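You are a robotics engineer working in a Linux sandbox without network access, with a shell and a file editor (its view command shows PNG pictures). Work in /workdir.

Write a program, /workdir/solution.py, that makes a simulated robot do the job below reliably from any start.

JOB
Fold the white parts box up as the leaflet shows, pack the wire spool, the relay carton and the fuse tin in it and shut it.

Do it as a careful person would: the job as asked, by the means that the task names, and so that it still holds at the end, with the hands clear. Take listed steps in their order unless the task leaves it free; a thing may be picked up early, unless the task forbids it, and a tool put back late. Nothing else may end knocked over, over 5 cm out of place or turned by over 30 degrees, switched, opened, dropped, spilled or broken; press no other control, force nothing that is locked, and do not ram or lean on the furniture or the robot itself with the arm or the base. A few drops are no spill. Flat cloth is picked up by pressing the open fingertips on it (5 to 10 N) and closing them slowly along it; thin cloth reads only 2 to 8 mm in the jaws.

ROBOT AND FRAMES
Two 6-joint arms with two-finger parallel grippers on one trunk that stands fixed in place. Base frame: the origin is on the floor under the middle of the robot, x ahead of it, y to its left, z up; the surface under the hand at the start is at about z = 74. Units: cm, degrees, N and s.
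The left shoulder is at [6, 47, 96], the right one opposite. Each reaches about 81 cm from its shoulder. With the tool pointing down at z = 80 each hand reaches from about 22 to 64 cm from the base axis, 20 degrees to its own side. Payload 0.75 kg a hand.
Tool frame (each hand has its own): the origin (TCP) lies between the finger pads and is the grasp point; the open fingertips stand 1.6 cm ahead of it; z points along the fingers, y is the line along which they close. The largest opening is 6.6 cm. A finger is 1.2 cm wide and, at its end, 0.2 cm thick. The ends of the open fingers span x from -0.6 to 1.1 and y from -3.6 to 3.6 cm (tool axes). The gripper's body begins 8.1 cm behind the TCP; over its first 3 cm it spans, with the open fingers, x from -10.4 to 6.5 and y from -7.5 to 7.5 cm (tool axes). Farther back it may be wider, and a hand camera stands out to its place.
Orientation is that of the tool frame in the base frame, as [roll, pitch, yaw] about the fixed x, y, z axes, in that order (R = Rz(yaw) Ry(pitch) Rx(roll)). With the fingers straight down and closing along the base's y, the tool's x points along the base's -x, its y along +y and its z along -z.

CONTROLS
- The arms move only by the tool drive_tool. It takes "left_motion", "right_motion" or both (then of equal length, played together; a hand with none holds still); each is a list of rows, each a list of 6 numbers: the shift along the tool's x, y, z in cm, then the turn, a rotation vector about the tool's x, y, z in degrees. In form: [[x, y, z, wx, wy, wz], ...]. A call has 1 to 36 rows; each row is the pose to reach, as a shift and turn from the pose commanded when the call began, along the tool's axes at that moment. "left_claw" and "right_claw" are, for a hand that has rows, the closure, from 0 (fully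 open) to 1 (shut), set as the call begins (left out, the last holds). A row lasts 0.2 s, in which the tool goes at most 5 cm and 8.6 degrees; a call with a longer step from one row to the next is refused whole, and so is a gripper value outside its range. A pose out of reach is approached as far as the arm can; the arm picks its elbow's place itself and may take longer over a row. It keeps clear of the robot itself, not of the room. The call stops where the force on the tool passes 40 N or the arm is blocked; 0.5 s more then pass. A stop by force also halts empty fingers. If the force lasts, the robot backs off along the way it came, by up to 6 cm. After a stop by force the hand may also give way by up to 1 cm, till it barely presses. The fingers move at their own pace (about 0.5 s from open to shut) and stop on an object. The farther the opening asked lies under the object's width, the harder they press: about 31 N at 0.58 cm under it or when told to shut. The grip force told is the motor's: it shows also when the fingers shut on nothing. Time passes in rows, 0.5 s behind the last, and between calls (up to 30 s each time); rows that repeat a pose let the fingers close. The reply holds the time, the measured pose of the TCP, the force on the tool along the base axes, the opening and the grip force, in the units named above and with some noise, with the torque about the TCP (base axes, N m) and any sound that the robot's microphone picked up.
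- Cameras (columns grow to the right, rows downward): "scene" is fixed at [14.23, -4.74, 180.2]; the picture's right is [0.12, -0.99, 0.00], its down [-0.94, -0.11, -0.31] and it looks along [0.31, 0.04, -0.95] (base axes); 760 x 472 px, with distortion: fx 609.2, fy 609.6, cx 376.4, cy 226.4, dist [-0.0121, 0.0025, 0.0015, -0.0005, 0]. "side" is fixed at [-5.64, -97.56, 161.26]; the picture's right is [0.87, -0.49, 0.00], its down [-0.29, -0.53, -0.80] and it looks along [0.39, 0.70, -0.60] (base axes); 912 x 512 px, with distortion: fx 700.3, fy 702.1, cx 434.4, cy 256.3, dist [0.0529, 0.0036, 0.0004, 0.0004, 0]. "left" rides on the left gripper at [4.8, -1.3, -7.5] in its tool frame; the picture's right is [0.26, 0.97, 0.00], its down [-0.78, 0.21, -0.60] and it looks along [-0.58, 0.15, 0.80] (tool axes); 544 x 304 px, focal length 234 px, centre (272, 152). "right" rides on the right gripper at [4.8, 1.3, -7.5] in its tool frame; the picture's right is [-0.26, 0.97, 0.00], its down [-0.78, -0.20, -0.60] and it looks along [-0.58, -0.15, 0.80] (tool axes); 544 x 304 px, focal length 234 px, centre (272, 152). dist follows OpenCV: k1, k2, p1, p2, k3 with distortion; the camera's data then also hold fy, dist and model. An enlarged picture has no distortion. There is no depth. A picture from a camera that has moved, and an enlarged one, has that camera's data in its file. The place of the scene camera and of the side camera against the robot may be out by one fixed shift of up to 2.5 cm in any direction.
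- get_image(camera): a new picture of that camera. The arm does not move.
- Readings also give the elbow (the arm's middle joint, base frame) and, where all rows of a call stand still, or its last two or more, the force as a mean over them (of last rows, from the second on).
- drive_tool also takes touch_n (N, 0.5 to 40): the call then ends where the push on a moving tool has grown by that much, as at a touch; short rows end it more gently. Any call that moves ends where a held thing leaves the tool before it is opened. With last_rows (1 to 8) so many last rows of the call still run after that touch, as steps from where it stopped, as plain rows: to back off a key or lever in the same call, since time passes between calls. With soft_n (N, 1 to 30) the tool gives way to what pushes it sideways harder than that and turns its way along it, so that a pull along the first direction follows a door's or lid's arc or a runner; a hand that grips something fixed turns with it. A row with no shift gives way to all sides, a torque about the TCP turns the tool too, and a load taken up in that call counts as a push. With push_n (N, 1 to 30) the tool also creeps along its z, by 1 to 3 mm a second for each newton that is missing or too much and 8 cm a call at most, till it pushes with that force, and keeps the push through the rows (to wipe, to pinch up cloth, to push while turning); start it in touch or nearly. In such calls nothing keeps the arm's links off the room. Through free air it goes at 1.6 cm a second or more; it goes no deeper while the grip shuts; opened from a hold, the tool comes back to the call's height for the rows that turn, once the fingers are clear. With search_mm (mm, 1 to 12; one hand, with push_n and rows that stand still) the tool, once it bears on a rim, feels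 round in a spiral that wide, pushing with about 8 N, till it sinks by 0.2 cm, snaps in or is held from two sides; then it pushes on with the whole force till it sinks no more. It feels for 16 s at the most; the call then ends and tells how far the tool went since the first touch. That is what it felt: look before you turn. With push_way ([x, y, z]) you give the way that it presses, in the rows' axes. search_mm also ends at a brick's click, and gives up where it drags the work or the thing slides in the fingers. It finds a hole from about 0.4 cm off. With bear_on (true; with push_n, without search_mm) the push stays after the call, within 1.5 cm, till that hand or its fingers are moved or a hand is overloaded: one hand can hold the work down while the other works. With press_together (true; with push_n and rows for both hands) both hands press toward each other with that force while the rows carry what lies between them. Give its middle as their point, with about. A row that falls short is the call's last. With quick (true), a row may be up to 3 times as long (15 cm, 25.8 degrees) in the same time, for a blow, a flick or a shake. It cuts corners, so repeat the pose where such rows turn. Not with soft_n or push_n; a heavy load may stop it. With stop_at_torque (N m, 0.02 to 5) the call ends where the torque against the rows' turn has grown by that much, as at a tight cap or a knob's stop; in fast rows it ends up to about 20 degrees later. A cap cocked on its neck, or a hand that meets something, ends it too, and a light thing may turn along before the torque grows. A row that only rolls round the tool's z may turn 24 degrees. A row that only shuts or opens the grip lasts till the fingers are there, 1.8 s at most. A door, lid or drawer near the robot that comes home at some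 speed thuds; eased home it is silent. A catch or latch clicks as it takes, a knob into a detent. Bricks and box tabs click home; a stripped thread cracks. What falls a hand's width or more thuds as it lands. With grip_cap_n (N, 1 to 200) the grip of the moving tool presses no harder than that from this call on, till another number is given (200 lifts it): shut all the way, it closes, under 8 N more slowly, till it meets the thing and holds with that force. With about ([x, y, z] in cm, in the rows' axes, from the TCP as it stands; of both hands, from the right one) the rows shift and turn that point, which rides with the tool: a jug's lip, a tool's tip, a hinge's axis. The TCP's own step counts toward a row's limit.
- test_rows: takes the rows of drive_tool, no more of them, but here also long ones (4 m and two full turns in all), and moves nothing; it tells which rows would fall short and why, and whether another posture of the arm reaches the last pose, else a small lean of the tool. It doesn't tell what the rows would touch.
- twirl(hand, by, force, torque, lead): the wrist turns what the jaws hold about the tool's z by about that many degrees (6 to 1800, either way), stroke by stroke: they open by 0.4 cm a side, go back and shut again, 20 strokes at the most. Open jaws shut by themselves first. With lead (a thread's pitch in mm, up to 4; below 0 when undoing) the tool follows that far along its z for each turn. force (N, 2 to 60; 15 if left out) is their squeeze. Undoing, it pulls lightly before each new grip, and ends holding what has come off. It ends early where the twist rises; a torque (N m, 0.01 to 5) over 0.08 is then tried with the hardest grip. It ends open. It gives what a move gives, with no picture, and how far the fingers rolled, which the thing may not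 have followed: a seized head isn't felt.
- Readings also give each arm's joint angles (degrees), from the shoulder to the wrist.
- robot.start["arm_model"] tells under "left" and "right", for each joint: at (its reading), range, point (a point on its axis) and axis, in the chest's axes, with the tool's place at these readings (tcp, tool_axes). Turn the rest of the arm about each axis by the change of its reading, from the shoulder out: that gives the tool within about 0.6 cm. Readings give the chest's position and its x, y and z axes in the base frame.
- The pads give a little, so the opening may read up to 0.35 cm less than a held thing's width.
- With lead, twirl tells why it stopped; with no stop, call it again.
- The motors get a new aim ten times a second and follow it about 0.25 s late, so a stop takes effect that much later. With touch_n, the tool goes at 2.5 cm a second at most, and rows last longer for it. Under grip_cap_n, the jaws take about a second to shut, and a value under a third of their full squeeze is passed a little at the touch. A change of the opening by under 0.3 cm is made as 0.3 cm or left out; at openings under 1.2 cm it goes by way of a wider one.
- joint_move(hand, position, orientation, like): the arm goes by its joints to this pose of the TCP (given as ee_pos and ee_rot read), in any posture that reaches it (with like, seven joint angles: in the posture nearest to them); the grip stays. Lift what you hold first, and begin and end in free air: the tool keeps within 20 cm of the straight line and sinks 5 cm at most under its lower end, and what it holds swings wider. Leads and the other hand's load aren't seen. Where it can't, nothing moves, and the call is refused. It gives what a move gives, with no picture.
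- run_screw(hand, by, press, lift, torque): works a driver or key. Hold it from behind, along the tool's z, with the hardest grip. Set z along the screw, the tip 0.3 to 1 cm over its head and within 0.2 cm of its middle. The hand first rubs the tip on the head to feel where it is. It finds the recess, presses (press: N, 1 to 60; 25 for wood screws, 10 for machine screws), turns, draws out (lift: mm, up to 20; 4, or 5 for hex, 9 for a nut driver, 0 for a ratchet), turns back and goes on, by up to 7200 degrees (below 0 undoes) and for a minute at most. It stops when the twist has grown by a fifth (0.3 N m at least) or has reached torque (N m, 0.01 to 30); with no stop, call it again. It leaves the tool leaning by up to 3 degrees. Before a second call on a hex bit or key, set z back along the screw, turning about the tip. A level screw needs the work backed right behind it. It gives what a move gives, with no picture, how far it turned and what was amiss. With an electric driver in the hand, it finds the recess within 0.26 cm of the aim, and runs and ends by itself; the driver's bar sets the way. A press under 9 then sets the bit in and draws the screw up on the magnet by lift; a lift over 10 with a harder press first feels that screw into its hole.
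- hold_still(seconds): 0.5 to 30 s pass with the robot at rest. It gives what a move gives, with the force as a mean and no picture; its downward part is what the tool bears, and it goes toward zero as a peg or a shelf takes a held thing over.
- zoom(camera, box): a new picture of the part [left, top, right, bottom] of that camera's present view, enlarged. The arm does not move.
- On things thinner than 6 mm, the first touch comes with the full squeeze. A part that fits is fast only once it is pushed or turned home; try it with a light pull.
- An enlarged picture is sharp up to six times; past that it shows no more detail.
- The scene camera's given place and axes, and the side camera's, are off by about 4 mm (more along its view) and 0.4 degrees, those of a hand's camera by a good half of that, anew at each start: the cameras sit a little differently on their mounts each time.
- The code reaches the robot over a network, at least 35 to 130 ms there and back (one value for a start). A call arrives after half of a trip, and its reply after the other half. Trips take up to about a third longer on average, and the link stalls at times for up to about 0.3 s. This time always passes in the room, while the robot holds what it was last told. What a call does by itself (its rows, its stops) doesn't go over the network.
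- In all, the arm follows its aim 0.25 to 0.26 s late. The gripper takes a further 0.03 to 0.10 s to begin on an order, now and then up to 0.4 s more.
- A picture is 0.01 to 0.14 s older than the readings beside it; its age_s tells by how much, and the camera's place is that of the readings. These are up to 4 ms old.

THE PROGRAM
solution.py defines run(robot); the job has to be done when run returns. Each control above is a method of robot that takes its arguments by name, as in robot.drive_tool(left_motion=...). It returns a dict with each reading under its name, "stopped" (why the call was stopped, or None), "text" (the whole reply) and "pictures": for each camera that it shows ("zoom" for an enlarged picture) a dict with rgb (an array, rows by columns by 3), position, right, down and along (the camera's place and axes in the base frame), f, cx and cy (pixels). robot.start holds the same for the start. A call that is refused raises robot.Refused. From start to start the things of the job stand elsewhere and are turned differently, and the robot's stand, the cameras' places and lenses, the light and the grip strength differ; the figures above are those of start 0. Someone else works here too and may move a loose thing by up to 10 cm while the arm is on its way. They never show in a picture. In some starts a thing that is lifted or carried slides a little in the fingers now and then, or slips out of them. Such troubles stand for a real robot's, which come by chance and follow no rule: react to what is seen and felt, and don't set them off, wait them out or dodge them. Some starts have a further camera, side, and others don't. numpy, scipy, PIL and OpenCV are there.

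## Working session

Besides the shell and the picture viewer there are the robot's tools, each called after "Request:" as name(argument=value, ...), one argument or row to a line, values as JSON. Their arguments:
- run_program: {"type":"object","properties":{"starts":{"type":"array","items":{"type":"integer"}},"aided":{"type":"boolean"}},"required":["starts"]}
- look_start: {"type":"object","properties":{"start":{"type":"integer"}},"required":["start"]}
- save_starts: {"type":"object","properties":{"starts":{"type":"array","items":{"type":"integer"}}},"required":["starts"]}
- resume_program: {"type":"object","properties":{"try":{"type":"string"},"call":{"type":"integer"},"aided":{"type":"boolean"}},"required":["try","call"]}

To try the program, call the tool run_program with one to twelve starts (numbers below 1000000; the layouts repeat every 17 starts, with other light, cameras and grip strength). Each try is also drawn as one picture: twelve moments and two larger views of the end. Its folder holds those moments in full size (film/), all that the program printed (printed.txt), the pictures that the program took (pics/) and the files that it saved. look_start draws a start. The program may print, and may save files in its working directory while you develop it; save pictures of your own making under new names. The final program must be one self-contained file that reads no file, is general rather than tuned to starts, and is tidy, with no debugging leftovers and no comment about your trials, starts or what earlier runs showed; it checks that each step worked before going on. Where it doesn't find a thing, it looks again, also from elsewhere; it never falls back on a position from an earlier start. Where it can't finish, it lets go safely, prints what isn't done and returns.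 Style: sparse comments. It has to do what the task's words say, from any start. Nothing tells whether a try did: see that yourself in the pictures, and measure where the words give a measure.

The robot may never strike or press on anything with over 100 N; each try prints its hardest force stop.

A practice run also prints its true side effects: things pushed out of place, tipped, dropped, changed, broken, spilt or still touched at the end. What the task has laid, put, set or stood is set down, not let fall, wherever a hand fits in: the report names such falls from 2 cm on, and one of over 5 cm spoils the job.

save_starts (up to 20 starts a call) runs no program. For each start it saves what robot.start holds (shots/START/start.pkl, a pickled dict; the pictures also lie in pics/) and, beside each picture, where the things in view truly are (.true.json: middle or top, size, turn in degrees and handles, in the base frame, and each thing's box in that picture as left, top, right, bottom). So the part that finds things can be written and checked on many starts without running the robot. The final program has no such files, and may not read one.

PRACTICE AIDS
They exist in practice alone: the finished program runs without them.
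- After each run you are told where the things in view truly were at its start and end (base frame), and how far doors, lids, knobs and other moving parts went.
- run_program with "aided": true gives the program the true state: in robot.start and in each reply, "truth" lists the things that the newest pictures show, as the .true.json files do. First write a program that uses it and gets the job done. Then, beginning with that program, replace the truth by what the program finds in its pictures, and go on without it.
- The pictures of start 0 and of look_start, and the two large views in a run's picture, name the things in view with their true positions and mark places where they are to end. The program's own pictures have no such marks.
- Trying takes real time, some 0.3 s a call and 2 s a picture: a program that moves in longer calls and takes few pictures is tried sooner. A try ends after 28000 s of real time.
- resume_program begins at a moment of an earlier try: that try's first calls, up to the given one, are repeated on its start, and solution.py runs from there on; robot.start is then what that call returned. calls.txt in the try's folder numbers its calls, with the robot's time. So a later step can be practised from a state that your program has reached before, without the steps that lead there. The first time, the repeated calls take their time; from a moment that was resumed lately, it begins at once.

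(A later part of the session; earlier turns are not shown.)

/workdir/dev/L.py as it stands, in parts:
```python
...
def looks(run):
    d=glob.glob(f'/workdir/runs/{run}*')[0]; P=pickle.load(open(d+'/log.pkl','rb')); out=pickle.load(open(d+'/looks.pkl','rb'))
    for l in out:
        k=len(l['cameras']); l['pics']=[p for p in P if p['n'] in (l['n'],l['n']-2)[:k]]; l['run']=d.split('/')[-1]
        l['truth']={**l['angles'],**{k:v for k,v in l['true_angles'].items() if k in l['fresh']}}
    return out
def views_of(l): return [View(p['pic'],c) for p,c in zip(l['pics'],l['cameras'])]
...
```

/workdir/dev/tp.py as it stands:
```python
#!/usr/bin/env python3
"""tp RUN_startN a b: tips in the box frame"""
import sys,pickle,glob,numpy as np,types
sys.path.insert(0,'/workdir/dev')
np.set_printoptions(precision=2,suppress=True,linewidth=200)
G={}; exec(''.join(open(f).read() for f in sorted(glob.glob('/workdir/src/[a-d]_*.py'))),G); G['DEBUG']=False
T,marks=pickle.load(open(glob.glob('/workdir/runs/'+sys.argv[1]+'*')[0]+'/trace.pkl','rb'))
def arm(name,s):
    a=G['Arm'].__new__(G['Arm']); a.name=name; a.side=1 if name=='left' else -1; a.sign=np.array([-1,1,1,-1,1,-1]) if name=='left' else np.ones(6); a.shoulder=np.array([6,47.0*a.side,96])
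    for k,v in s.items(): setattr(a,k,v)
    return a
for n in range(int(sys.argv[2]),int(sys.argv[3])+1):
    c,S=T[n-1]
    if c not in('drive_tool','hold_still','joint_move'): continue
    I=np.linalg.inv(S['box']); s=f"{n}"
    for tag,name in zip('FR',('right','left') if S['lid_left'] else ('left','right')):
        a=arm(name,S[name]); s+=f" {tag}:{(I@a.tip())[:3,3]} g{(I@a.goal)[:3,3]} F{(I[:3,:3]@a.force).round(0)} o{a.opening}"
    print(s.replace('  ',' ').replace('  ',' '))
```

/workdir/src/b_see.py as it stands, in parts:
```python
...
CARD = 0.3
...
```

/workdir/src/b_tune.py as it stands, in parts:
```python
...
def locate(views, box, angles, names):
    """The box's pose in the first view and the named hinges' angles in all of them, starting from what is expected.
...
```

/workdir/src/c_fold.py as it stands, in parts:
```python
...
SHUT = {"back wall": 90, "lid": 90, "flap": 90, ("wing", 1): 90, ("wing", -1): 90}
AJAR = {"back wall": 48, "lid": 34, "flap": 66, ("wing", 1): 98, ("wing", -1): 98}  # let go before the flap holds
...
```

```bash
cd /workdir; for d in runs/060_*; do echo "#### $(basename $d)"; grep -oE "RETRY.{0,90}|FAILED.*|[0-9]+:s[^|]*BAD[^|]*|Traceback|DONE.*" $d/out.txt | tr '\n' ';' | cut -c1-600; echo; done; echo; sed -n '/^\[9 /,$p' runs/060_start37/out.txt | cut -c1-1500
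```

```text
#### 060_start18
344:s56R4 bw49 lid0(12)BAD flap30 ;469:s46R12 e0.8 lid47(50) flap68(55)BAD ;DONE 482 1173.1;

#### 060_start19
RETRY 435 the move was stopped: stopped in row 7 (right hand): the held thing left the tool; th;DONE 496 1161.3;

#### 060_start28
176:s71 e0.4 fe+-10(-22)BAD be+-8(-22)BAD s+88 ;336:s48R4 e0.5 bw50 lid-1(16)BAD flap32 ;459:s41R12 e1.0 BADPOSE lid50 flap70(56)BAD ;DONE 472 1154.1;

#### 060_start34
DONE 466 1157.5;

#### 060_start37
475:s46R12 e0.8 BADPOSE lid53(44) flap62(53) ;RETRY 482 the lid does not go down;492:s47R12 bw50 lid115(53)BAD flap28(-6)BAD ;503:s00R12 e9.0 BADPOSE ;RETRY 503 the box was lost from view;512:s44R12 e3.1 BADPOSE bw89 lid93 flap-2 ;523:s00R12 e9.0 BADPOSE ;RETRY 523 the box was lost from view;532:s42R12 e3.2 BADPOSE bw89 lid65 flap48 ;543:s00R12 e9.0 BADPOSE ;RETRY 543 the box was lost from view;552:s40R12 e3.0 BADPOSE bw89 lid88 flap20 ;563:s00R12 e9.0 BADPOSE ;RETRY 563 the box was lost from view;572:s00R12 e2.9 BADPOSE bw98 lid81 flap68 ;583:s00R12 e9.0 BADPOSE ;RETRY 583 the box was lost fr

#### 060_start38
DONE 488 1171.0;

#### 060_start39
124:s73 fe--8 be--35(-7)BAD s-85 ;364:s50R4 e0.8 BADPOSE bw2 flap65 ;RETRY 432 the fuse tin was not grasped well;DONE 516 1302.8;

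#### 060_start40
DONE 491 1197.8;


[9 back wall up n317 t693] 322:s69 flap0 | 332:s68 flap15 | 342:s68 flap32 | 345 under: e[ 0.2 0.1 -0.2] F[-3 -0 -2] op 3.11 | 347 back up: iw=92 lid=18 flap=32 e[-0.2 -0 0.1] F[1 1 1] op 3.11 | 352:s63 e0.4 bw47 lid1(7) flap32 | 
[10 wings in n352 t772] 364:s67 bw45 lid1 w-88 | 
[11 wings in n364 t815] 375:s64 bw45 lid1 w+88 | 
[12 flap in n375 t854] 376:s67 flap-2(3) | 386:s66 bw3 flap68 | 
[13 wings creased n386 t889] 395:s63 w-98 | 
[14 wings creased n395 t921] 403:s64 w+100 | 
[15 wire spool packed n403 t954] 406:s64 | 410:wire 1.32 d0.2 e0.2 | 414 grasped: e[ 0.1 0.1 -0.1] F[-1 0 5] op 4.7 | 416 set down: e[0.3 0.1 0.3] F[ 4 -6 5] op 4.7 | 
[16 relay carton packed n421 t990] 424:s68 | 427:rela 0.71 d0.1 e0.3 | 431 grasped: e[ 0.3 0.1 -0.2] F[ 2 -0 2] op 3.92 | 433 set down: e[ 0.1 0 -0 ] F[-1 0 1] op 3.92 | 
[17 fuse tin packed n438 t1019] 439:s64 | 442:fuse 0.52 d0.1 e0.3 | 446 grasped: e[ 0.2 0.1 -0.2] F[3 0 2] op 3.63 | 448 set down: e[ 0.2 -0.1 0 ] F[-0 -0 0] op 3.63 | 
[18 lid shut n453 t1044] 454:s68 | 467:s64 bw15 lid0(6) flap68 | 470 closing: be-=90 wt=90 iw=89 bw=90 lid=39 w+=100 w-=100 flap=60 e[-1 0.8 1.2] F[11 21 19] op 3.18 | 475:s46R12 e0.8 BADPOSE lid53(44) flap62(53) | 476 flap pushed: be+=90 lid=45 flap=96 e[-0.1 -0.6 -0.5] F[ 4 -6 -1] op 2.96 | 478 tucked: lid=61 flap=105 e[-0.7 -1 -0.8] F[-5 0 -8] op 3.03 | 481 pressed: bw=87 lid=84 flap=-37 e[-0.2 -0.4 0.8] F[-1 -1 7] op 3.0 | RETRY 482 the lid does not go down
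492:s47R12 bw50 lid115(53)BAD flap28(-6)BAD | 498 closing: be+=125 bw=70 lid=58 w+=106 w-=106 flap=-6 e[-2.4 1.2 2.4] F[ 8 23 21] op 3.11 | 503:s00R12 e9.0 BADPOSE | RETRY 503 the box was lost from view
512:s44R12 e3.1 BADPOSE bw89 lid93 flap-2 | 518 closing: s+=91 s-=91 bw=60 lid=62 w+=100 w-=100 e[-0.9 0.4 0.8] F[2 5 6] op 3.0 | 523:s00R12 e9.0 BADPOSE | RETRY 523 the box was lost from view
532:s42R12 e3.2 BADPOSE bw89 lid65 flap48 | 538 closing: e[-0.9 0.3 1.2] F[2 6 7] op 3.0 | 543:s00R12 e9.0 BADPOSE | RETRY 543 the box was lost from view
552:s40R12 e3.0 BADPOSE bw89 lid88 flap20 | 558 closing: e[-0.9 0.2 1.2] F[3 6 7] op 3.0 | 563:s00R12 e9.0 BADPOSE | RETRY 563 the box was lost from view
572:s00R12 e2.9 BADPOSE bw98 lid81 flap68 | 578 closing: e[-1 0.2 1.2] F[3 5 6] op 2.96 | 583:s00R12 e9.0 BADPOSE | RETRY 583 the box was lost from view
FAILED the box was lost from view
```

```bash
cd /workdir; for d in runs/060_*; do echo "#### $(basename $d)"; grep -E '^\[18 ' $d/out.txt | cut -c1-800; done
```

```text
#### 060_start18
[18 lid shut n447 t1057] 448:s58R4 e0.4 | 461:s55R4 e0.4 bw17 lid0(8) flap68 | 464 closing: be-=90 wt=89 iw=90 bw=90 lid=50 w+=100 w-=98 flap=63 e[-0.4 0.4 0.3] F[6 9 6] op 3.02 | 469:s46R12 e0.8 lid47(50) flap68(55)BAD | 470 flap pushed: be+=90 lid=52 flap=107 e[-0.2 -0.2 -0.2] F[ 3 -4 1] op 3.0 | 472 tucked: lid=77 flap=98 e[ 0 -0 -0.1] F[-2 2 -2] op 3.0 | 475 pressed: bw=88 lid=91 flap=88 e[-0.1 0 -0 ] F[-0 -1 2] op 3.0 | 482:s63 bw86 lid90(93) | 
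#### 060_start19
[18 lid shut n461 t1064] 462:s64 | 475:s62 e0.5 bw15 lid1(6) flap60 | 478 closing: be-=90 bw=90 lid=52 w+=99 w-=96 flap=61 e[-0.3 0.2 0.2] F[5 8 5] op 3.04 | 483:s55R4 lid52 flap60 | 484 flap pushed: be+=90 bw=87 lid=58 flap=107 e[-0.3 -0.4 -0.1] F[ 2 -5 1] op 3.0 | 486 tucked: lid=79 flap=94 e[ 0 -0.2 -0 ] F[-2 2 -2] op 3.0 | 489 pressed: lid=91 flap=89 e[-0.2 0.1 -0 ] F[-0 0 2] op 3.04 | 496:s68 e0.4 bw87 lid95(92) | 
#### 060_start28
[18 lid shut n437 t1035] 438:s48R4 e0.7 | 451:s54R4 e0.4 bw15 lid0(8) flap68 | 454 closing: be-=90 iw=90 bw=90 lid=50 w+=101 w-=100 flap=64 e[-0.3 0.4 0.4] F[ 7 15 11] op 3.0 | 459:s41R12 e1.0 BADPOSE lid50 flap70(56)BAD | 460 flap pushed: be+=90 lid=53 flap=103 e[-0.3 -0.2 0.1] F[ 3 -6 2] op 3.0 | 462 tucked: bw=89 lid=79 flap=96 e[-0 -0.1 -0 ] F[-3 3 -2] op 3.0 | 465 pressed: lid=93 flap=87 e[-0 0.1 -0.2] F[1 1 3] op 2.97 | 472:s56R4 e0.5 bw84(88) lid90(94) | 
#### 060_start34
[18 lid shut n431 t1047] 432:s63 | 445:s59R4 bw16 lid0(7) flap65 | 448 closing: be-=90 bw=90 lid=51 w+=100 w-=101 flap=64 e[-0.3 0.2 0.3] F[4 5 5] op 3.02 | 453:s49R4 lid51 flap65(58) | 454 flap pushed: be+=90 lid=54 flap=107 e[-0.2 -0.2 -0 ] F[ 2 -5 2] op 3.0 | 456 tucked: lid=75 flap=98 e[ 0.1 -0.2 0.1] F[-2 3 -2] op 3.0 | 459 pressed: lid=89 flap=91 e[ 0 0.1 -0 ] F[1 0 2] op 3.01 | 466:s56R4 bw91 lid87(90) | 
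#### 060_start37
[18 lid shut n453 t1044] 454:s68 | 467:s64 bw15 lid0(6) flap68 | 470 closing: be-=90 wt=90 iw=89 bw=90 lid=39 w+=100 w-=100 flap=60 e[-1 0.8 1.2] F[11 21 19] op 3.18 | 475:s46R12 e0.8 BADPOSE lid53(44) flap62(53) | 476 flap pushed: be+=90 lid=45 flap=96 e[-0.1 -0.6 -0.5] F[ 4 -6 -1] op 2.96 | 478 tucked: lid=61 flap=105 e[-0.7 -1 -0.8] F[-5 0 -8] op 3.03 | 481 pressed: bw=87 lid=84 flap=-37 e[-0.2 -0.4 0.8] F[-1 -1 7] op 3.0 | RETRY 482 the lid does not go down
#### 060_start38
[18 lid shut n453 t1073] 454:s65 | 467:s62 bw15 lid0(5) flap65 | 470 closing: be-=90 bw=90 lid=51 w+=100 w-=101 flap=65 e[-0.5 0.3 0.2] F[2 2 3] op 3.0 | 475:s56R4 lid51 flap60 | 476 flap pushed: be+=90 bw=89 lid=55 flap=111 e[-0.4 -0.3 -0 ] F[ 2 -6 2] op 3.0 | 478 tucked: lid=78 flap=95 e[-0.2 -0.2 -0.1] F[-3 2 -3] op 3.0 | 481 pressed: lid=90 flap=89 e[-0.2 0.1 -0 ] F[-1 -1 2] op 3.0 | 488:s69 bw88 lid94 | 
#### 060_start39
[18 lid shut n481 t1186] 482:s49R4 | 495:s52R4 bw18 lid0(7) flap65 | 498 closing: be-=90 bw=90 lid=52 w+=98 w-=97 flap=64 e[-0.4 0.2 0.2] F[3 6 5] op 2.92 | 503:s50R12 lid52 flap60 | 504 flap pushed: be+=90 bw=88 lid=57 flap=107 e[-0.4 -0.5 -0.1] F[ 2 -5 2] op 2.98 | 506 tucked: lid=81 flap=94 e[-0 -0.2 0 ] F[-2 2 -2] op 2.98 | 509 pressed: lid=92 flap=88 e[-0.1 -0 -0.1] F[1 1 2] op 2.88 | 516:s58R4 bw88 lid91 | 
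#### 060_start40
[18 lid shut n456 t1083] 457:s59R4 | 470:s51R4 bw16 lid0(7) flap65 | 473 closing: be-=90 bw=90 lid=52 w+=99 w-=101 flap=64 e[-0.3 0.3 0.1] F[3 6 4] op 3.03 | 478:s54R4 lid53 flap68(64) | 479 flap pushed: be+=90 flap=108 e[-0.7 -0.4 -0 ] F[ 2 -4 1] op 2.99 | 481 tucked: lid=77 flap=98 e[-0.2 -0.2 -0.3] F[-3 2 -2] op 2.99 | 484 pressed: lid=88 flap=92 e[-0 -0 -0] F[-0 1 3] op 2.99 | 491:s61 bw90 lid93 | 
```

```bash
cd /workdir; cat dev/m; cat dev/sd.py; ls runs/060_start37/pics | tail -60 | tr '\n' ' '; python3 dev/tp.py 060_start37 466 482
```

```text
#!/usr/bin/env python3
"""m RUN_startN COLS WIDTH GAMMA sel...: montage from log.pkl; sel = n | a-b | n:cam | a-b:cam"""
import sys,pickle,glob,cv2,numpy as np
sys.path.insert(0,'/workdir/dev')
from mont import mont,gam
P=pickle.load(open(glob.glob('/workdir/runs/'+sys.argv[1]+'*')[0]+'/log.pkl','rb')); ims=[];lab=[]
for a in sys.argv[5:]:
    r,_,c=a.partition(':'); lo,_,hi=r.partition('-'); lo=int(lo); hi=int(hi or lo)
    for p in P:
        if lo<=p['n']<=hi and (not c or p['cam'] in c.split(',')): ims.append(gam(np.ascontiguousarray(p['pic']['rgb'][...,::-1]),float(sys.argv[4]))); lab.append(f"{p['n']} {p['cam']}")
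mont(ims,int(sys.argv[2]),int(sys.argv[3]),labels=lab); print(len(ims))
#!/usr/bin/env python3
"""sd RUN_startN COLS n...: side pictures cropped around the box"""
import sys,pickle,glob,cv2,numpy as np
sys.path.insert(0,'/workdir/dev')
from mont import mont,gam
P=pickle.load(open(glob.glob('/workdir/runs/'+sys.argv[1]+'*')[0]+'/log.pkl','rb')); ims=[];lab=[]
for a in sys.argv[3:]:
    lo,_,hi=a.partition('-'); lo=int(lo); hi=int(hi or lo)
    for p in P:
        if lo<=p['n']<=hi and p['cam'] in('side','scene') and not p['zoom']:
            q=p['pic']; B=p['arms']['box']; d=np.array(B[:3,3])+[0,0,4]-q['position']; u=q['cx']+q['f']*d@q['right']/(d@q['along']); v=q['cy']+q['f']*d@q['down']/(d@q['along'])
            u,v=int(u),int(v); im=q['rgb'][max(v-85,0):v+75,max(u-110,0):u+110,::-1]
            ims.append(cv2.resize(np.ascontiguousarray(im),None,fx=3,fy=3,interpolation=cv2.INTER_CUBIC)); lab.append(f"{p['n']} {p['cam']}")
mont(ims,int(sys.argv[2]),660,labels=lab); print(len(ims))
505_right.json 505_right.png 506_zoom.json 506_zoom.png 518_zoom.json 518_zoom.png 520_right.json 520_right.png 524_side.json 524_side.png 526_zoom.json 526_zoom.png 528_left.json 528_left.png 531_side.json 531_side.png 533_side.json 533_side.png 536_side.json 536_side.png 546_zoom.json 546_zoom.png 554_side.json 554_side.png 556_zoom.json 556_zoom.png 558_left.json 558_left.png 567_zoom.json 567_zoom.png 575_side.json 575_side.png 577_zoom.json 577_zoom.png 579_left.json 579_left.png 588_zoom.json 588_zoom.png 596_side.json 596_side.png 598_zoom.json 598_zoom.png 600_left.json 600_left.png 609_zoom.json 609_zoom.png 617_side.json 617_side.png 619_zoom.json 619_zoom.png 621_left.json 621_left.png 630_zoom.json 630_zoom.png 638_side.json 638_side.png 640_zoom.json 640_zoom.png 642_left.json 642_left.png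 466 F:[ 0.5 -7.2 5.27] g[ 0. -6.95 5.92] F[-1. 4. 15.] o2.96 R:[-0.15 25.87 14.93] g[-0. 25.87 14.85] F[ 1. 1. -2.] o4.03
468 F:[ 0.44 -6.64 5.26] g[-0.09 -6.42 5.92] F[-1. 3. 17.] o2.96 R:[ 0.07 31.33 13.95] g[ 0. 31.35 14. ] F[-3. 0. -2.] o3.03
469 F:[ 0.44 -6.66 5.25] g[-0.09 -6.42 5.92] F[-2. 2. 17.] o3.0 R:[-0.12 7.87 12.97] g[0. 2.03 9.61] F[2. 3. 1.] o3.03
470 F:[-0.17 -7.31 5.24] g[-0.09 -6.42 5.92] F[ 1. -6. 19.] o2.96 R:[-0.99 2.78 10.82] g[0. 2.03 9.61] F[11. 21. 19.] o3.18
472 F:[ -0.16 -11.42 12.13] g[ -0.17 -11.31 12.24] F[ 1. -1. -2.] o3.0 R:[-0.9 2.05 10.2 ] g[0. 2.03 9.61] F[0. 2. 4.] o3.03
474 F:[ -0.19 -11.42 12.23] g[ -0.17 -11.31 12.24] F[ 1. -0. -2.] o3.0 R:[-0.9 2.04 10.19] g[0. 2.03 9.61] F[-1. 3. 3.] o3.03
476 F:[-0.1 -5.8 9.83] g[ 0. -5.2 10.37] F[ 4. -6. -1.] o2.96 R:[ 0.24 2.97 10.1 ] g[1.06 3.09 9.61] F[1. 4. 6.] o3.03
478 F:[-0.73 -7.98 5.73] g[-0. -6.96 6.51] F[-5. 0. -8.] o3.03 R:[-0.4 0.39 8.76] g[0. 0.85 7.16] F[ 5. 9. 14.] o3.07
480 F:[ -0.6 -11.59 9.14] g[ -0. -10.96 9.51] F[-4. -0. -3.] o3.03 R:[-0.39 0.3 8.54] g[0. 0.85 7.16] F[2. 4. 8.] o3.03
481 F:[ -0.23 -11.45 9.31] g[ -0. -10.96 9.51] F[-3. 1. -3.] o3.0 R:[-0.22 0.26 6.85] g[-0. 0.66 6.02] F[-1. -1. 7.] o3.0
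```

```bash
cd /workdir; python3 dev/sd.py 060_start37 2 470 476 478 481; cp v/m.png v/m1.png; dev/m 060_start37 2 700 1.5 467:zoom 473-475
```

```text
2Traceback (most recent call last):
  File "/workdir/dev/sd.py", line 14, in <module>
    mont(ims,int(sys.argv[2]),660,labels=lab); print(len(ims))
    ~~~~^^^^^^^^^^^^^^^^^^^^^^^^^^^^^^^^^^^^^
  File "/workdir/dev/mont.py", line 11, in mont
    cv2.imwrite(out,np.vstack([np.hstack(o[r:r+cols]) for r in range(0,len(o),cols)]))
                    ~~~~~~~~~^^^^^^^^^^^^^^^^^^^^^^^^^^^^^^^^^^^^^^^^^^^^^^^^^^^^^^^^
    return _nx.concatenate(arrs, 0, dtype=dtype, casting=casting)
           ~~~~~~~~~~~~~~~^^^^^^^^^^^^^^^^^^^^^^^^^^^^^^^^^^^^^^^
ValueError: need at least one array to concatenate
```

View /workdir/v/m1.png

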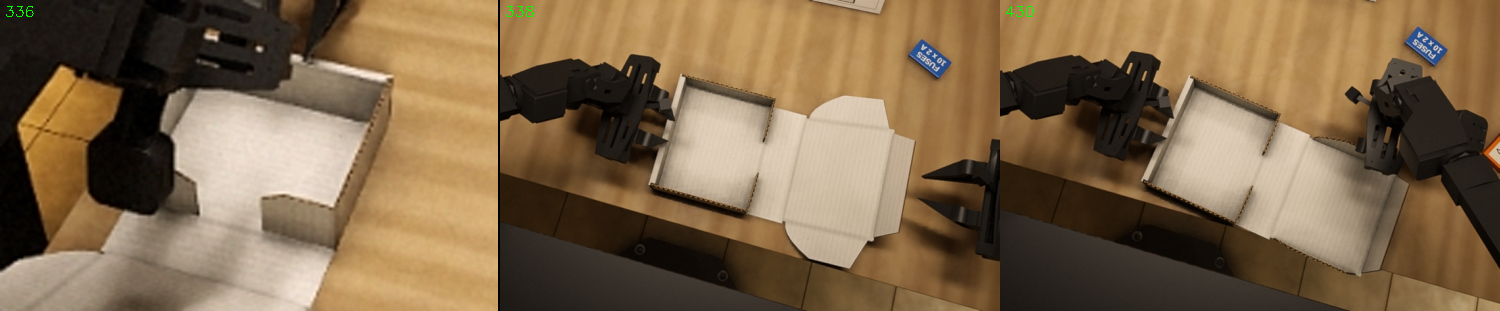

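View /workdir/v/m.png

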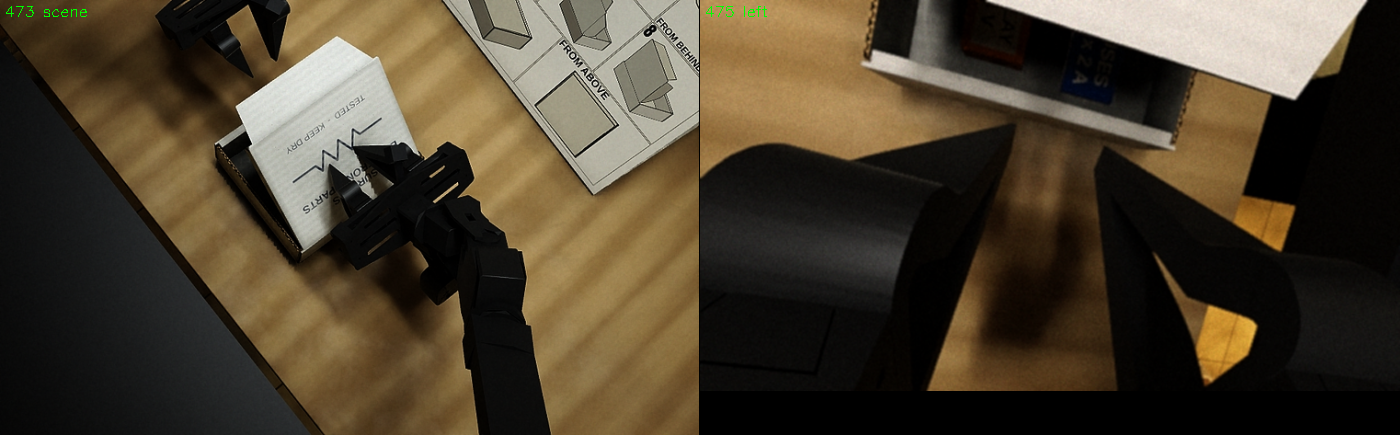

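```bash
cd /workdir; python3 dev/sd.py 060_start37 2 471 477 479 482
```

```text
4
```

View /workdir/v/m.png

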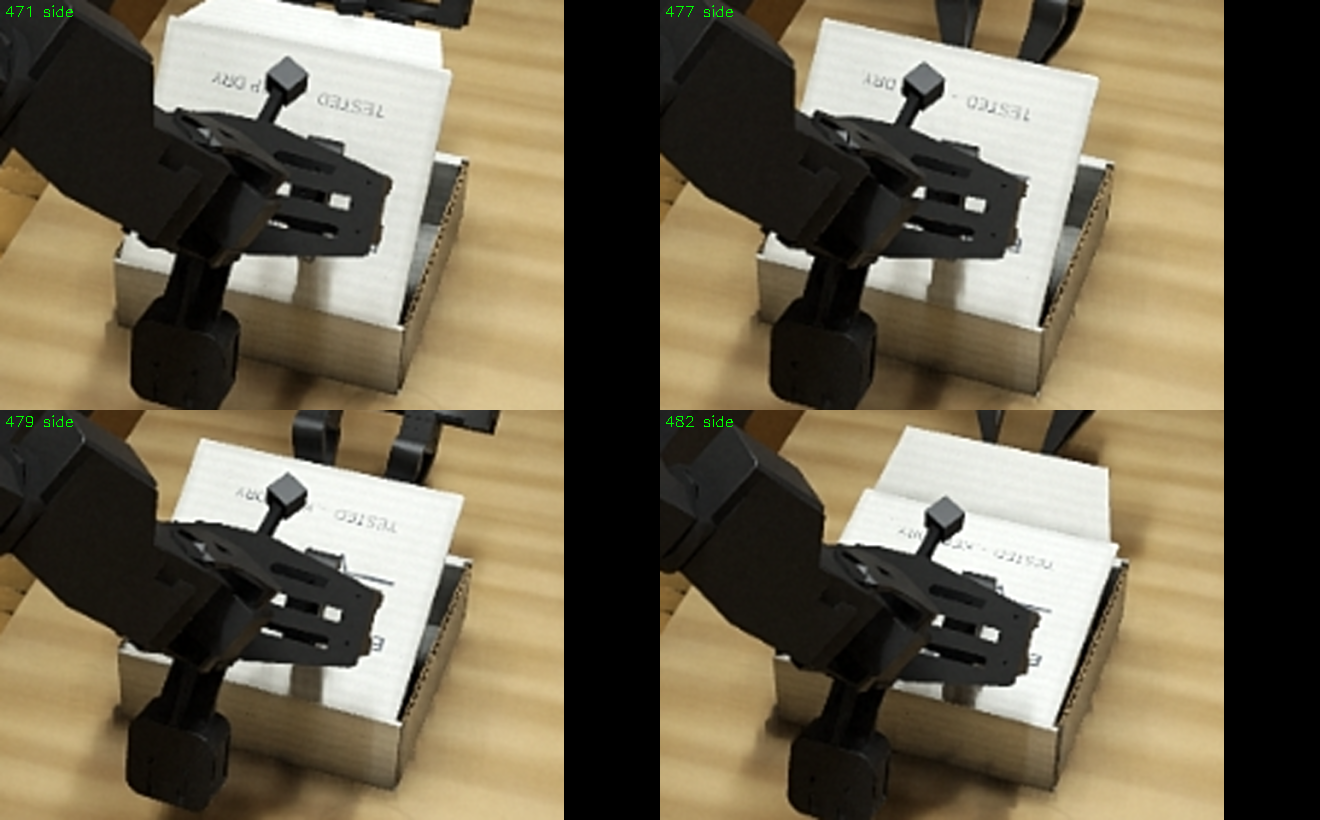

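```bash
cd /workdir; cat dev/w8.py; echo ------; cat dev/w15.py; echo -----; cat dev/w13.py; ls dev
```

```text
"""w8 RUN n...: overlays of looks (green found, magenta truth)"""
from L import *
ims=[];lab=[]
for run,ns in zip(sys.argv[1::2],sys.argv[2::2]):
  for l in looks(run):
    if str(l['n']) in ns.split(','):
        v=views_of(l)[0]; A={**l['angles'],**l['true_angles']}
        ims.append(draw(v,[(l['found'],l['found_angles'])],1)); lab.append(f"{run} {l['n']} {v.support(l['found'],v.edges(l['found'],l['found_angles']))[0]:.2f} T {v.support(v.refine(l['true_box'],A),v.edges(l['true_box'],A))[0]:.2f}")
        print(v.rgb.shape,{short(k):(round(l['found_angles'][k]),round(A[k])) for k in A if abs(A[k]-l['found_angles'][k])>3})
mont(ims,2,900,labels=lab)
------
"""w15 RUN n,n: found (green) and true (magenta) overlays, cropped"""
from L import *
ims=[];lab=[]
for l in looks(sys.argv[1]):
    if str(l['n']) in sys.argv[2].split(','):
        v=views_of(l)[0]; A={**l['angles'],**l['true_angles']}; D=inv(l['true_box'])@l['found']
        im=draw(v,[(l['found'],l['found_angles']),(l['true_box'],A)],2); ims.append(im[130:-130,200:-200]); lab.append(f"{l['n']}")
        print(l['n'],'d',D[:2,3],round(np.degrees(np.arctan2(D[1,0],D[0,0])),1),'at',l['true_box'][:2,3])
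mont(ims,2,900,labels=lab); print(v.camera, v.f)
-----
"""end pictures: shut or ajar"""
from L import *
exec(open('/workdir/src/c_fold.py').read())
for d in sorted(sum((glob.glob(f'/workdir/runs/{r}*') for r in sys.argv[1:]),[])):
    run=d.split('/')[-1]; l=looks(run)[-1]
    if 'DONE' not in open(d+'/out.txt').read() or l['angles']['lid']<80: continue
    v=views_of(l)[0]; S=l['pics'][0]['arms']; v.white=S['extra'].get('whites',{}).get('scene',np.array([235,230,218])); s=f"{run} true {l['true_angles'].get('back wall')} {l['true_angles'].get('lid')}"
    for g in (AJAR,SHUT):
        t0=time.time(); sup,b,a=locate([v],l['box'],{**l['angles'],**g},['back wall','lid']); s+=f" | {sup:.2f} "+(f"{a['back wall']:.0f} {a['lid']:.0f} e{norm(b-l['true_box']):.1f}" if a else '')+f" {time.time()-t0:.0f}s"
    print(s,[bool(t.shows(v,np.array(p))) for t,p in zip(things(),S['things']) if p is not None])
L.py
V.py
at
c_fold_old.py
cal4.pkl
e1.py
e10.py
e11.py
e12.py
e2.py
e3.py
e4.py
e5.py
e6.py
e7.py
e8.py
e9.py
flat.py
geo.py
kin.py
lib0.py
lib1.py
m
mk
mk.sh
mock.py
mock_more.py
mockall
mont.py
o
reach.py
rect.py
sd.py
t.py
tp.py
tr.py
v1.py
v10.py
v11.py
v12.py
v2.py
v3.py
v4.py
v5.py
v6.py
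v7.py
v8.py
v9.py
w1.py
w10.py
w11.py
w12.py
w13.py
w14.py
w15.py
w2.py
w3.py
w4.py
w5.py
w6.py
w7.py
w8.py
w9.py
x1.py
x2.py
x3.py
x4.py
x5.py
x6.py
x7.py
x8.py
x9.py
z_dev_old.py
```

```bash
cd /workdir/dev; cat L.py; python3 w8.py 060_start37 475,492 060_start28 459,438
```

```text
"""offline access to recorded looks"""
import pickle,glob,sys,time,os
DEBUG=False
for f in ('a_core','b_see','b_things','b_tune'): exec(open(f'/workdir/src/{f}.py').read())
sys.path.insert(0,'/workdir/dev'); from mont import mont,gam
np.set_printoptions(precision=2,suppress=True,linewidth=200)
def short(name): return ''.join(w[0] for w in name[0].split())+'+-'[name[1]<0] if isinstance(name,tuple) else ''.join(w[0] for w in name.split()) if ' ' in name else name
def looks(run):
    d=glob.glob(f'/workdir/runs/{run}*')[0]; P=pickle.load(open(d+'/log.pkl','rb')); out=pickle.load(open(d+'/looks.pkl','rb'))
    for l in out:
        k=len(l['cameras']); l['pics']=[p for p in P if p['n'] in (l['n'],l['n']-2)[:k]]; l['run']=d.split('/')[-1]
        l['truth']={**l['angles'],**{k:v for k,v in l['true_angles'].items() if k in l['fresh']}}
    return out
def views_of(l): return [View(p['pic'],c) for p,c in zip(l['pics'],l['cameras'])]
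def draw(view,models,s=2,g=0.8):
    im=cv2.resize(gam(view.rgb[...,::-1],g),None,fx=s,fy=s,interpolation=cv2.INTER_CUBIC)
    for (box,angles),c in zip(models,((0,255,0),(255,0,255),(255,255,0))):
        for p in view.lines(box,view.edges(box,angles))[0]:
            if np.abs(p).max()<5000: cv2.circle(im,tuple(((p+0.5)*s*8-4).astype(int)),10,c,-1,cv2.LINE_AA,3)
    return im
(473, 760, 3) {'wt': (87, 90), 'iw': (93, 89), 'lid': (53, 44), 'flap': (62, 53)}
(473, 760, 3) {'wt': (87, 90), 'iw': (93, 89), 'bw': (90, 68), 'flap': (28, -6)}
(473, 760, 3) {'lid': (0, 4)}
(473, 760, 3) {'be+': (85, 90), 'flap': (70, 56)}
```

View /workdir/v/m.png

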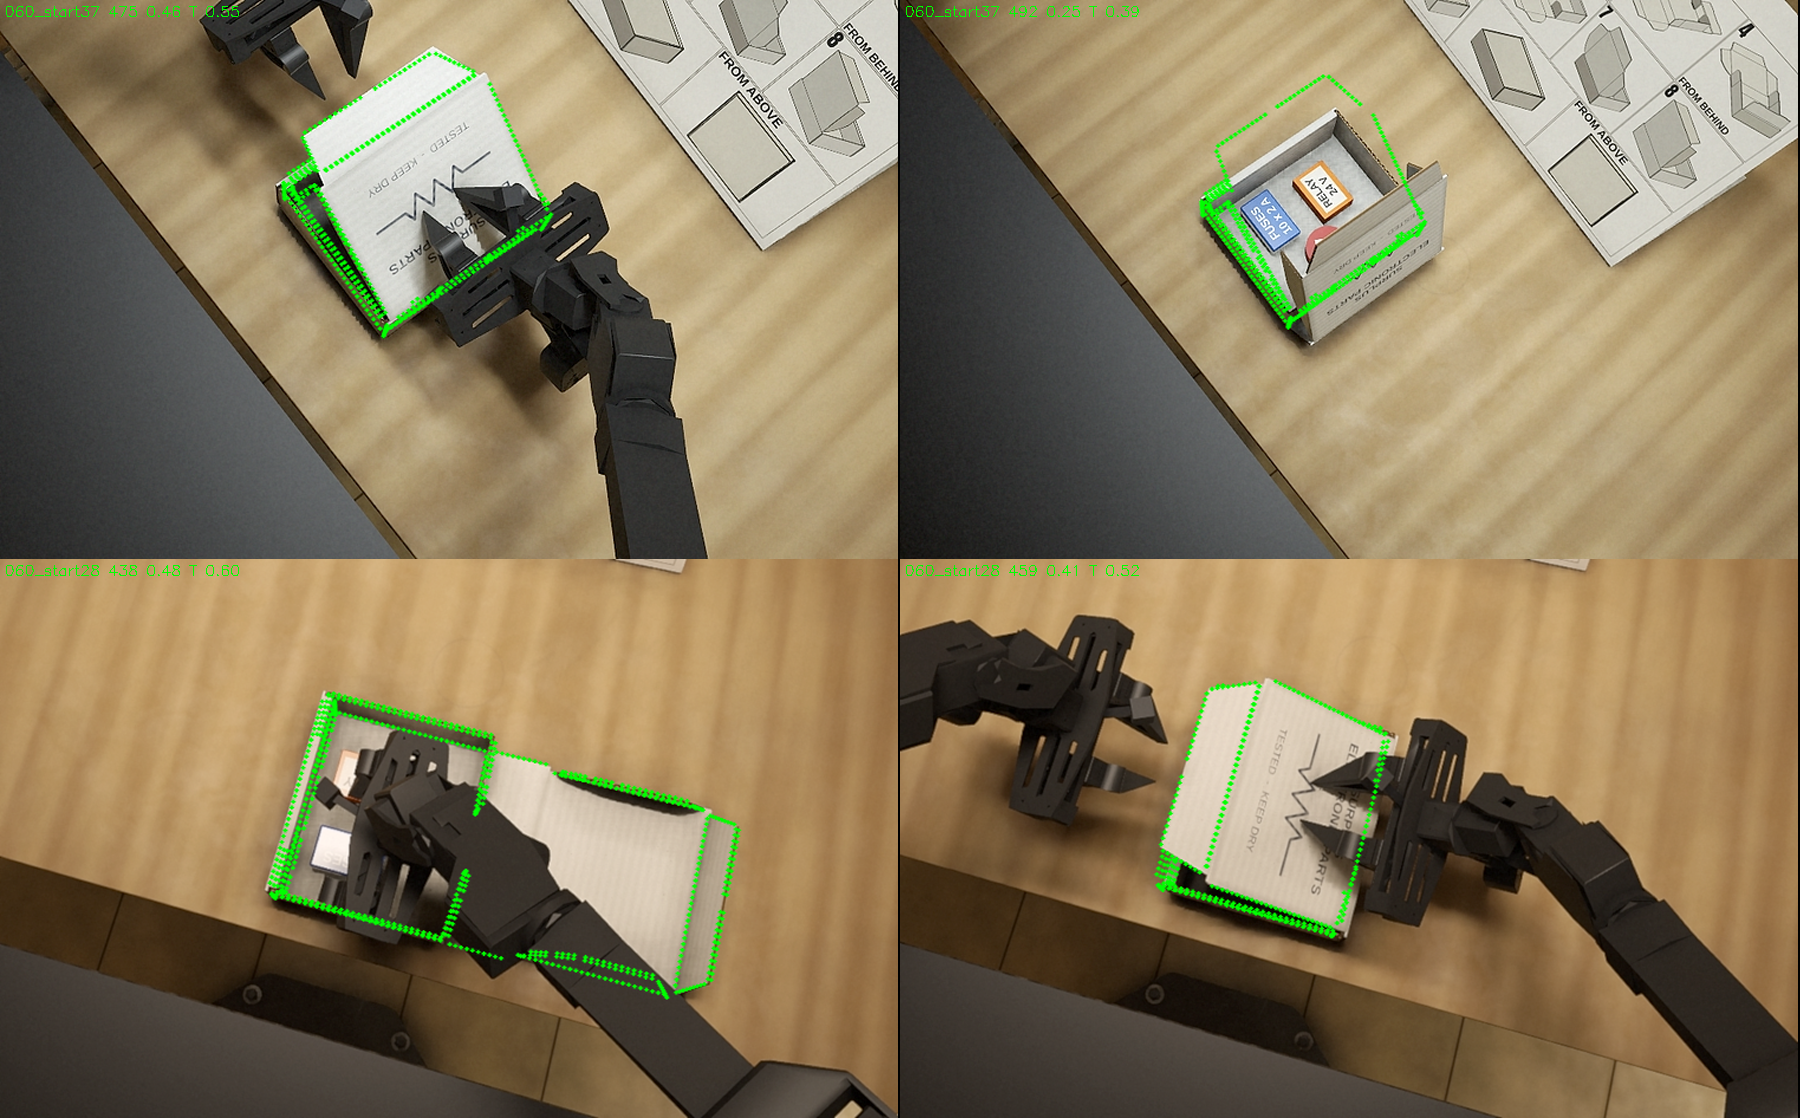

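```bash
cd /workdir/dev; cat > w16.py <<'E'
"""closing look: pose error by method"""
from L import *
ENDS = np.array([(0, -7.5, CARD), (0, 7.5, CARD)])
def err(b,T):
    if b is None: return 'None'
    D=inv(T)@b; return f"({D[0,3]:+.1f} {D[1,3]:+.1f} {np.degrees(np.arctan2(D[1,0],D[0,0])):+.1f})"
for d in sorted(sum((glob.glob(f'/workdir/runs/{r}*') for r in sys.argv[1:]),[])):
    run=d.split('/')[-1]
    for l in looks(run):
        if tuple(l['names'])==('lid','flap') and len(l['pics'])==2:
            vs=views_of(l); T=l['true_box']; A=l['true_angles']
            s=f"{run} {l['n']} true {A['lid']:.0f} {A['flap']:.0f} prior {err(l['box'],T)} was {err(l['found'],T)}"
            sup,b,a=locate(vs[::-1],l['box'],l['angles'],l['names'])
            s+=f" hand {sup:.2f} {err(b,T)}"+(f" {a['lid']:.0f} {a['flap']:.0f}" if a else '')
            print(s,flush=True); break
E
python3 w16.py 055 056 060
```

```text
055_start17 499 true 52 65 prior (+0.0 +0.2 -0.4) was (-0.0 +0.1 -0.7) hand 0.58 (+0.2 +1.0 +0.1) 56 48
055_start20 473 true 53 66 prior (+0.1 +0.2 -0.7) was (+0.1 +0.1 -1.0) hand 0.61 (+0.3 +0.7 -0.7) 57 62
055_start21 478 true 53 64 prior (+0.0 +0.0 +0.3) was (+0.0 -0.1 +0.2) hand 0.60 (+0.1 +0.8 +0.2) 57 48
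055_start22 460 true 53 65 prior (-0.0 +0.0 -0.1) was (+0.0 -0.0 -0.5) hand 0.44 (-2.1 +0.8 -0.5) 56 62
055_start23 453 true 53 65 prior (-0.1 +0.1 -0.1) was (-0.1 -0.0 -0.0) hand 0.61 (+0.1 +0.8 +0.0) 57 50
055_start24 418 true 51 64 prior (-0.1 +0.5 -0.5) was (+0.0 -0.1 +0.5) hand 0.57 (-0.0 +0.8 +0.2) 55 50
055_start25 480 true 54 60 prior (-0.0 +0.0 -0.2) was (+0.1 -0.4 +0.4) hand 0.59 (+0.3 +0.8 -0.2) 58 45
055_start26 454 true 52 65 prior (+0.2 +0.1 -0.1) was (+0.2 -0.1 -0.2) hand 0.74 (-2.2 +0.8 -0.1) 69 65
056_start26 468 true 52 65 prior (+0.0 +0.1 -0.1) was (+0.1 -0.1 +0.2) hand 0.74 (-1.3 +0.7 +0.1) 69 65
056_start27 492 true 51 65 prior (-0.0 +0.0 +0.5) was (+0.1 -0.0 +0.7) hand 0.53 (-0.0 +0.8 +0.8) 59 65
056_start29 501 true 53 65 prior (-0.1 +0.0 +0.4) was (-0.1 -0.1 -0.0) hand 0.77 (+0.0 +0.9 +0.1) 69 65
056_start30 478 true 53 65 prior (+0.1 +0.1 +0.0) was (+0.1 -0.0 +0.3) hand 0.73 (-1.4 +0.8 +0.3) 68 65
056_start31 479 true 52 65 prior (+0.1 +0.1 +0.4) was (+0.1 -0.0 +0.2) hand 0.58 (+0.1 +0.9 +0.2) 56 50
056_start32 467 true 52 65 prior (-0.1 +0.2 +0.6) was (-0.1 +0.1 +0.2) hand 0.51 (+0.1 +0.7 +0.5) 64 62
056_start33 458 true 51 66 prior (-0.0 +0.3 -0.8) was (-0.0 +0.1 -0.6) hand 0.39 (+0.0 -0.1 -0.9) 51 68
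060_start18 469 true 50 55 prior (-0.1 +0.6 +0.4) was (-0.1 -0.7 +0.7) hand 0.63 (+0.6 +0.5 +0.3) 63 68
060_start19 483 true 52 57 prior (-0.1 +0.2 +0.9) was (-0.1 +0.0 +0.3) hand 0.43 (-0.1 +0.6 +0.7) 55 48
060_start28 459 true 52 56 prior (-0.1 +0.3 +0.6) was (-0.3 -0.8 +0.7) hand 0.62 (+0.3 +0.5 +0.6) 65 68
060_start34 453 true 52 58 prior (+0.1 +0.2 +0.4) was (+0.1 -0.3 +0.2) hand 0.55 (-2.2 +0.7 +0.0) 67 65
060_start37 475 true 44 53 prior (+0.9 +1.3 +1.5) was (-0.3 +0.3 -2.6) hand 0.50 (+0.2 +0.4 +0.1) 47 45
060_start38 475 true 51 60 prior (-0.0 +0.1 +0.7) was (-0.1 -0.0 +0.2) hand 0.00 None
060_start39 503 true 52 60 prior (+0.0 +0.2 -0.2) was (+0.0 -0.1 -0.4) hand 0.51 (-2.3 +0.7 -0.6) 66 65
060_start40 478 true 53 64 prior (-0.0 +0.1 +0.1) was (-0.1 -0.1 -0.2) hand 0.51 (-0.1 +0.8 +0.1) 66 65
```

```bash
cd /workdir/dev; cat > w17.py <<'E'
"""survey guesses on given looks"""
from L import *
exec(open('/workdir/src/c_fold.py').read())
def err(b,T):
    if b is None: return 'None'
    D=inv(T)@b; return f"({D[0,3]:+.1f} {D[1,3]:+.1f} {np.degrees(np.arctan2(D[1,0],D[0,0])):+.1f})"
for run,ns in zip(sys.argv[1::2],sys.argv[2::2]):
  L=looks(run)
  for l in L:
    if str(l['n']) in ns.split(',') or ns=='last' and l is L[-1]:
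        v=views_of(l)[0]; A=l['true_angles']; print(run,l['n'],'true',[round(A[k]) for k in('back wall','lid','flap')],'prior',err(l['box'],l['true_box']))
        for g in [SHUT]+[{**AJAR,'lid':a,'flap':f} for a in (34,52) for f in (66,30,-5)]:
            t0=time.time(); sup,b,a=locate([v],l['box'],{**l['angles'],**g},['back wall','lid','flap'])
            print('  ',g['lid'],g['flap'],f"{sup:.2f}",err(b,l['true_box']),[round(a[k]) for k in('back wall','lid','flap')] if a else '',f"{time.time()-t0:.0f}s",flush=True)
E
python3 w17.py 060_start37 492,512 060_start28 last; grep -o "^\[18.*" ../runs/055_start26/out.txt | cut -c1-900; tail -5 ../runs/055_start26/out.txt | cut -c1-400
```

```text
060_start37 492 true [68, 53, -6] prior (+0.2 +1.6 -1.6)
   90 90 0.47 (+0.2 +3.3 +0.2) [89, 93, -5] 8s
   34 66 0.50 (+0.2 -0.0 +0.0) [50, 115, 28] 5s
   34 30 0.47 (+0.2 +0.1 +0.1) [60, 114, 28] 7s
   34 -5 0.50 (+0.2 +0.1 +0.1) [66, 113, 28] 5s
   52 66 0.48 (+0.1 -0.0 +0.0) [42, 52, 62] 7s
   52 30 0.55 (+0.1 +0.0 -0.0) [46, 52, 28] 5s
   52 -5 0.58 (+0.1 +0.1 -0.0) [52, 52, -5] 5s
060_start37 512 true [54, 55, -5] prior (+1.1 +3.1 -5.0)
   90 90 0.44 (-0.0 +3.1 -0.4) [89, 93, -2] 8s
   34 66 0.44 (-0.1 -0.1 -0.6) [50, 115, 28] 7s
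   34 30 0.41 (-0.1 -0.0 -0.4) [61, 113, 30] 8s
   34 -5 0.46 (-0.1 -0.0 -0.4) [66, 113, 28] 8s
   52 66 0.40 (-0.1 -0.1 -0.3) [43, 52, 60] 8s
   52 30 0.47 (-0.1 +3.1 -0.5) [89, 81, 30] 8s
   52 -5 0.48 (-0.1 -0.0 -0.7) [53, 92, 40] 6s
060_start28 472 true [88, 94, 86] prior (-0.3 -0.8 +0.7)
   90 90 0.56 (-0.3 -0.2 +0.5) [84, 90, 90] 5s
   34 66 0.32 (-0.3 -0.7 +0.5) [65, 115, 65] 9s
   34 30 0.54 (-0.2 +1.2 +0.5) [100, 76, 88] 7s
   34 -5 0.50 (-0.2 +1.3 +0.5) [101, 78, 85] 4s
   52 66 0.68 (-0.2 -0.1 +0.6) [86, 93, 85] 1s
   52 30 0.43 (-0.2 +2.1 +0.5) [110, 65, 72] 7s
   52 -5 0.49 (-0.2 -0.3 +0.4) [84, 96, 78] 4s
[18 lid shut n432 t1006] 433:s60R4 | 446:s57R4 bw12 lid-1 flap65 | 449 closing: be-=90 bw=90 lid=52 w+=98 w-=99 flap=65 e[-0.4 0.2 0.1] F[3 3 3] op 3.04 | 454:s53R4 lid52 flap68 | 455 flap pushed: be+=90 bw=87 lid=57 flap=101 e[ 0 -0.2 -0.1] F[ 3 -3 3] op 3.0 | 457 tucked: bw=89 lid=73 flap=95 e[-0.1 -0.3 -0.3] F[-0 -2 2] op 3.0 | 460 pressed: lid=72 e[-0.8 -0.3 1.8] F[ 4 7 18] op 3.09 | 467:s51R4 e0.8 lid86(34)BAD | 
[15 wire spool packed n382 t920] 385:s61 | 389:wire 1.34 d0.2 e0.4 | 392 grasped: e[ 0.1 -0 -0.2] F[ 2 -0 2] op 4.73 | 394 set down: e[ 0.5 0.1 -0.2] F[ 1 -2 2] op 4.73 | 
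[16 relay carton packed n399 t948] 402:s64 | 405:rela 0.81 d1.5 e0.1 | 408:rela 0.77 d0.5 e0.5 | 411 grasped: e[ 0.1 -0.1 0 ] F[0 0 2] op 3.91 | 413 set down: e[ 0.6 -0.3 0.1] F[2 1 3] op 3.91 | 
[17 fuse tin packed n418 t984] 419:s61 | 422:fuse 0.67 d0.0 e0.3 | 425 grasped: e[ 0.1 0.1 -0.1] F[ 1 -0 3] op 3.65 | 427 set down: e[ 0.2 -0.2 -0 ] F[0 0 3] op 3.64 | 
[18 lid shut n432 t1006] 433:s60R4 | 446:s57R4 bw12 lid-1 flap65 | 449 closing: be-=90 bw=90 lid=52 w+=98 w-=99 flap=65 e[-0.4 0.2 0.1] F[3 3 3] op 3.04 | 454:s53R4 lid52 flap68 | 455 flap pushed: be+=90 bw=87 lid=57 flap=101 e[ 0 -0.2 -0.1] F[ 3 -3 3] op 3.0 | 457 tucked: bw=89 lid=73 flap=95 e[-0.1 -0.3 -0.3] F[-0 -2 2] op 3.0 | 460 pressed: lid=72 e[-0.8 -0.3 1.8] F[ 4 7 18] op 3.09 | 467:s51R4
DONE 467 1116.7
```

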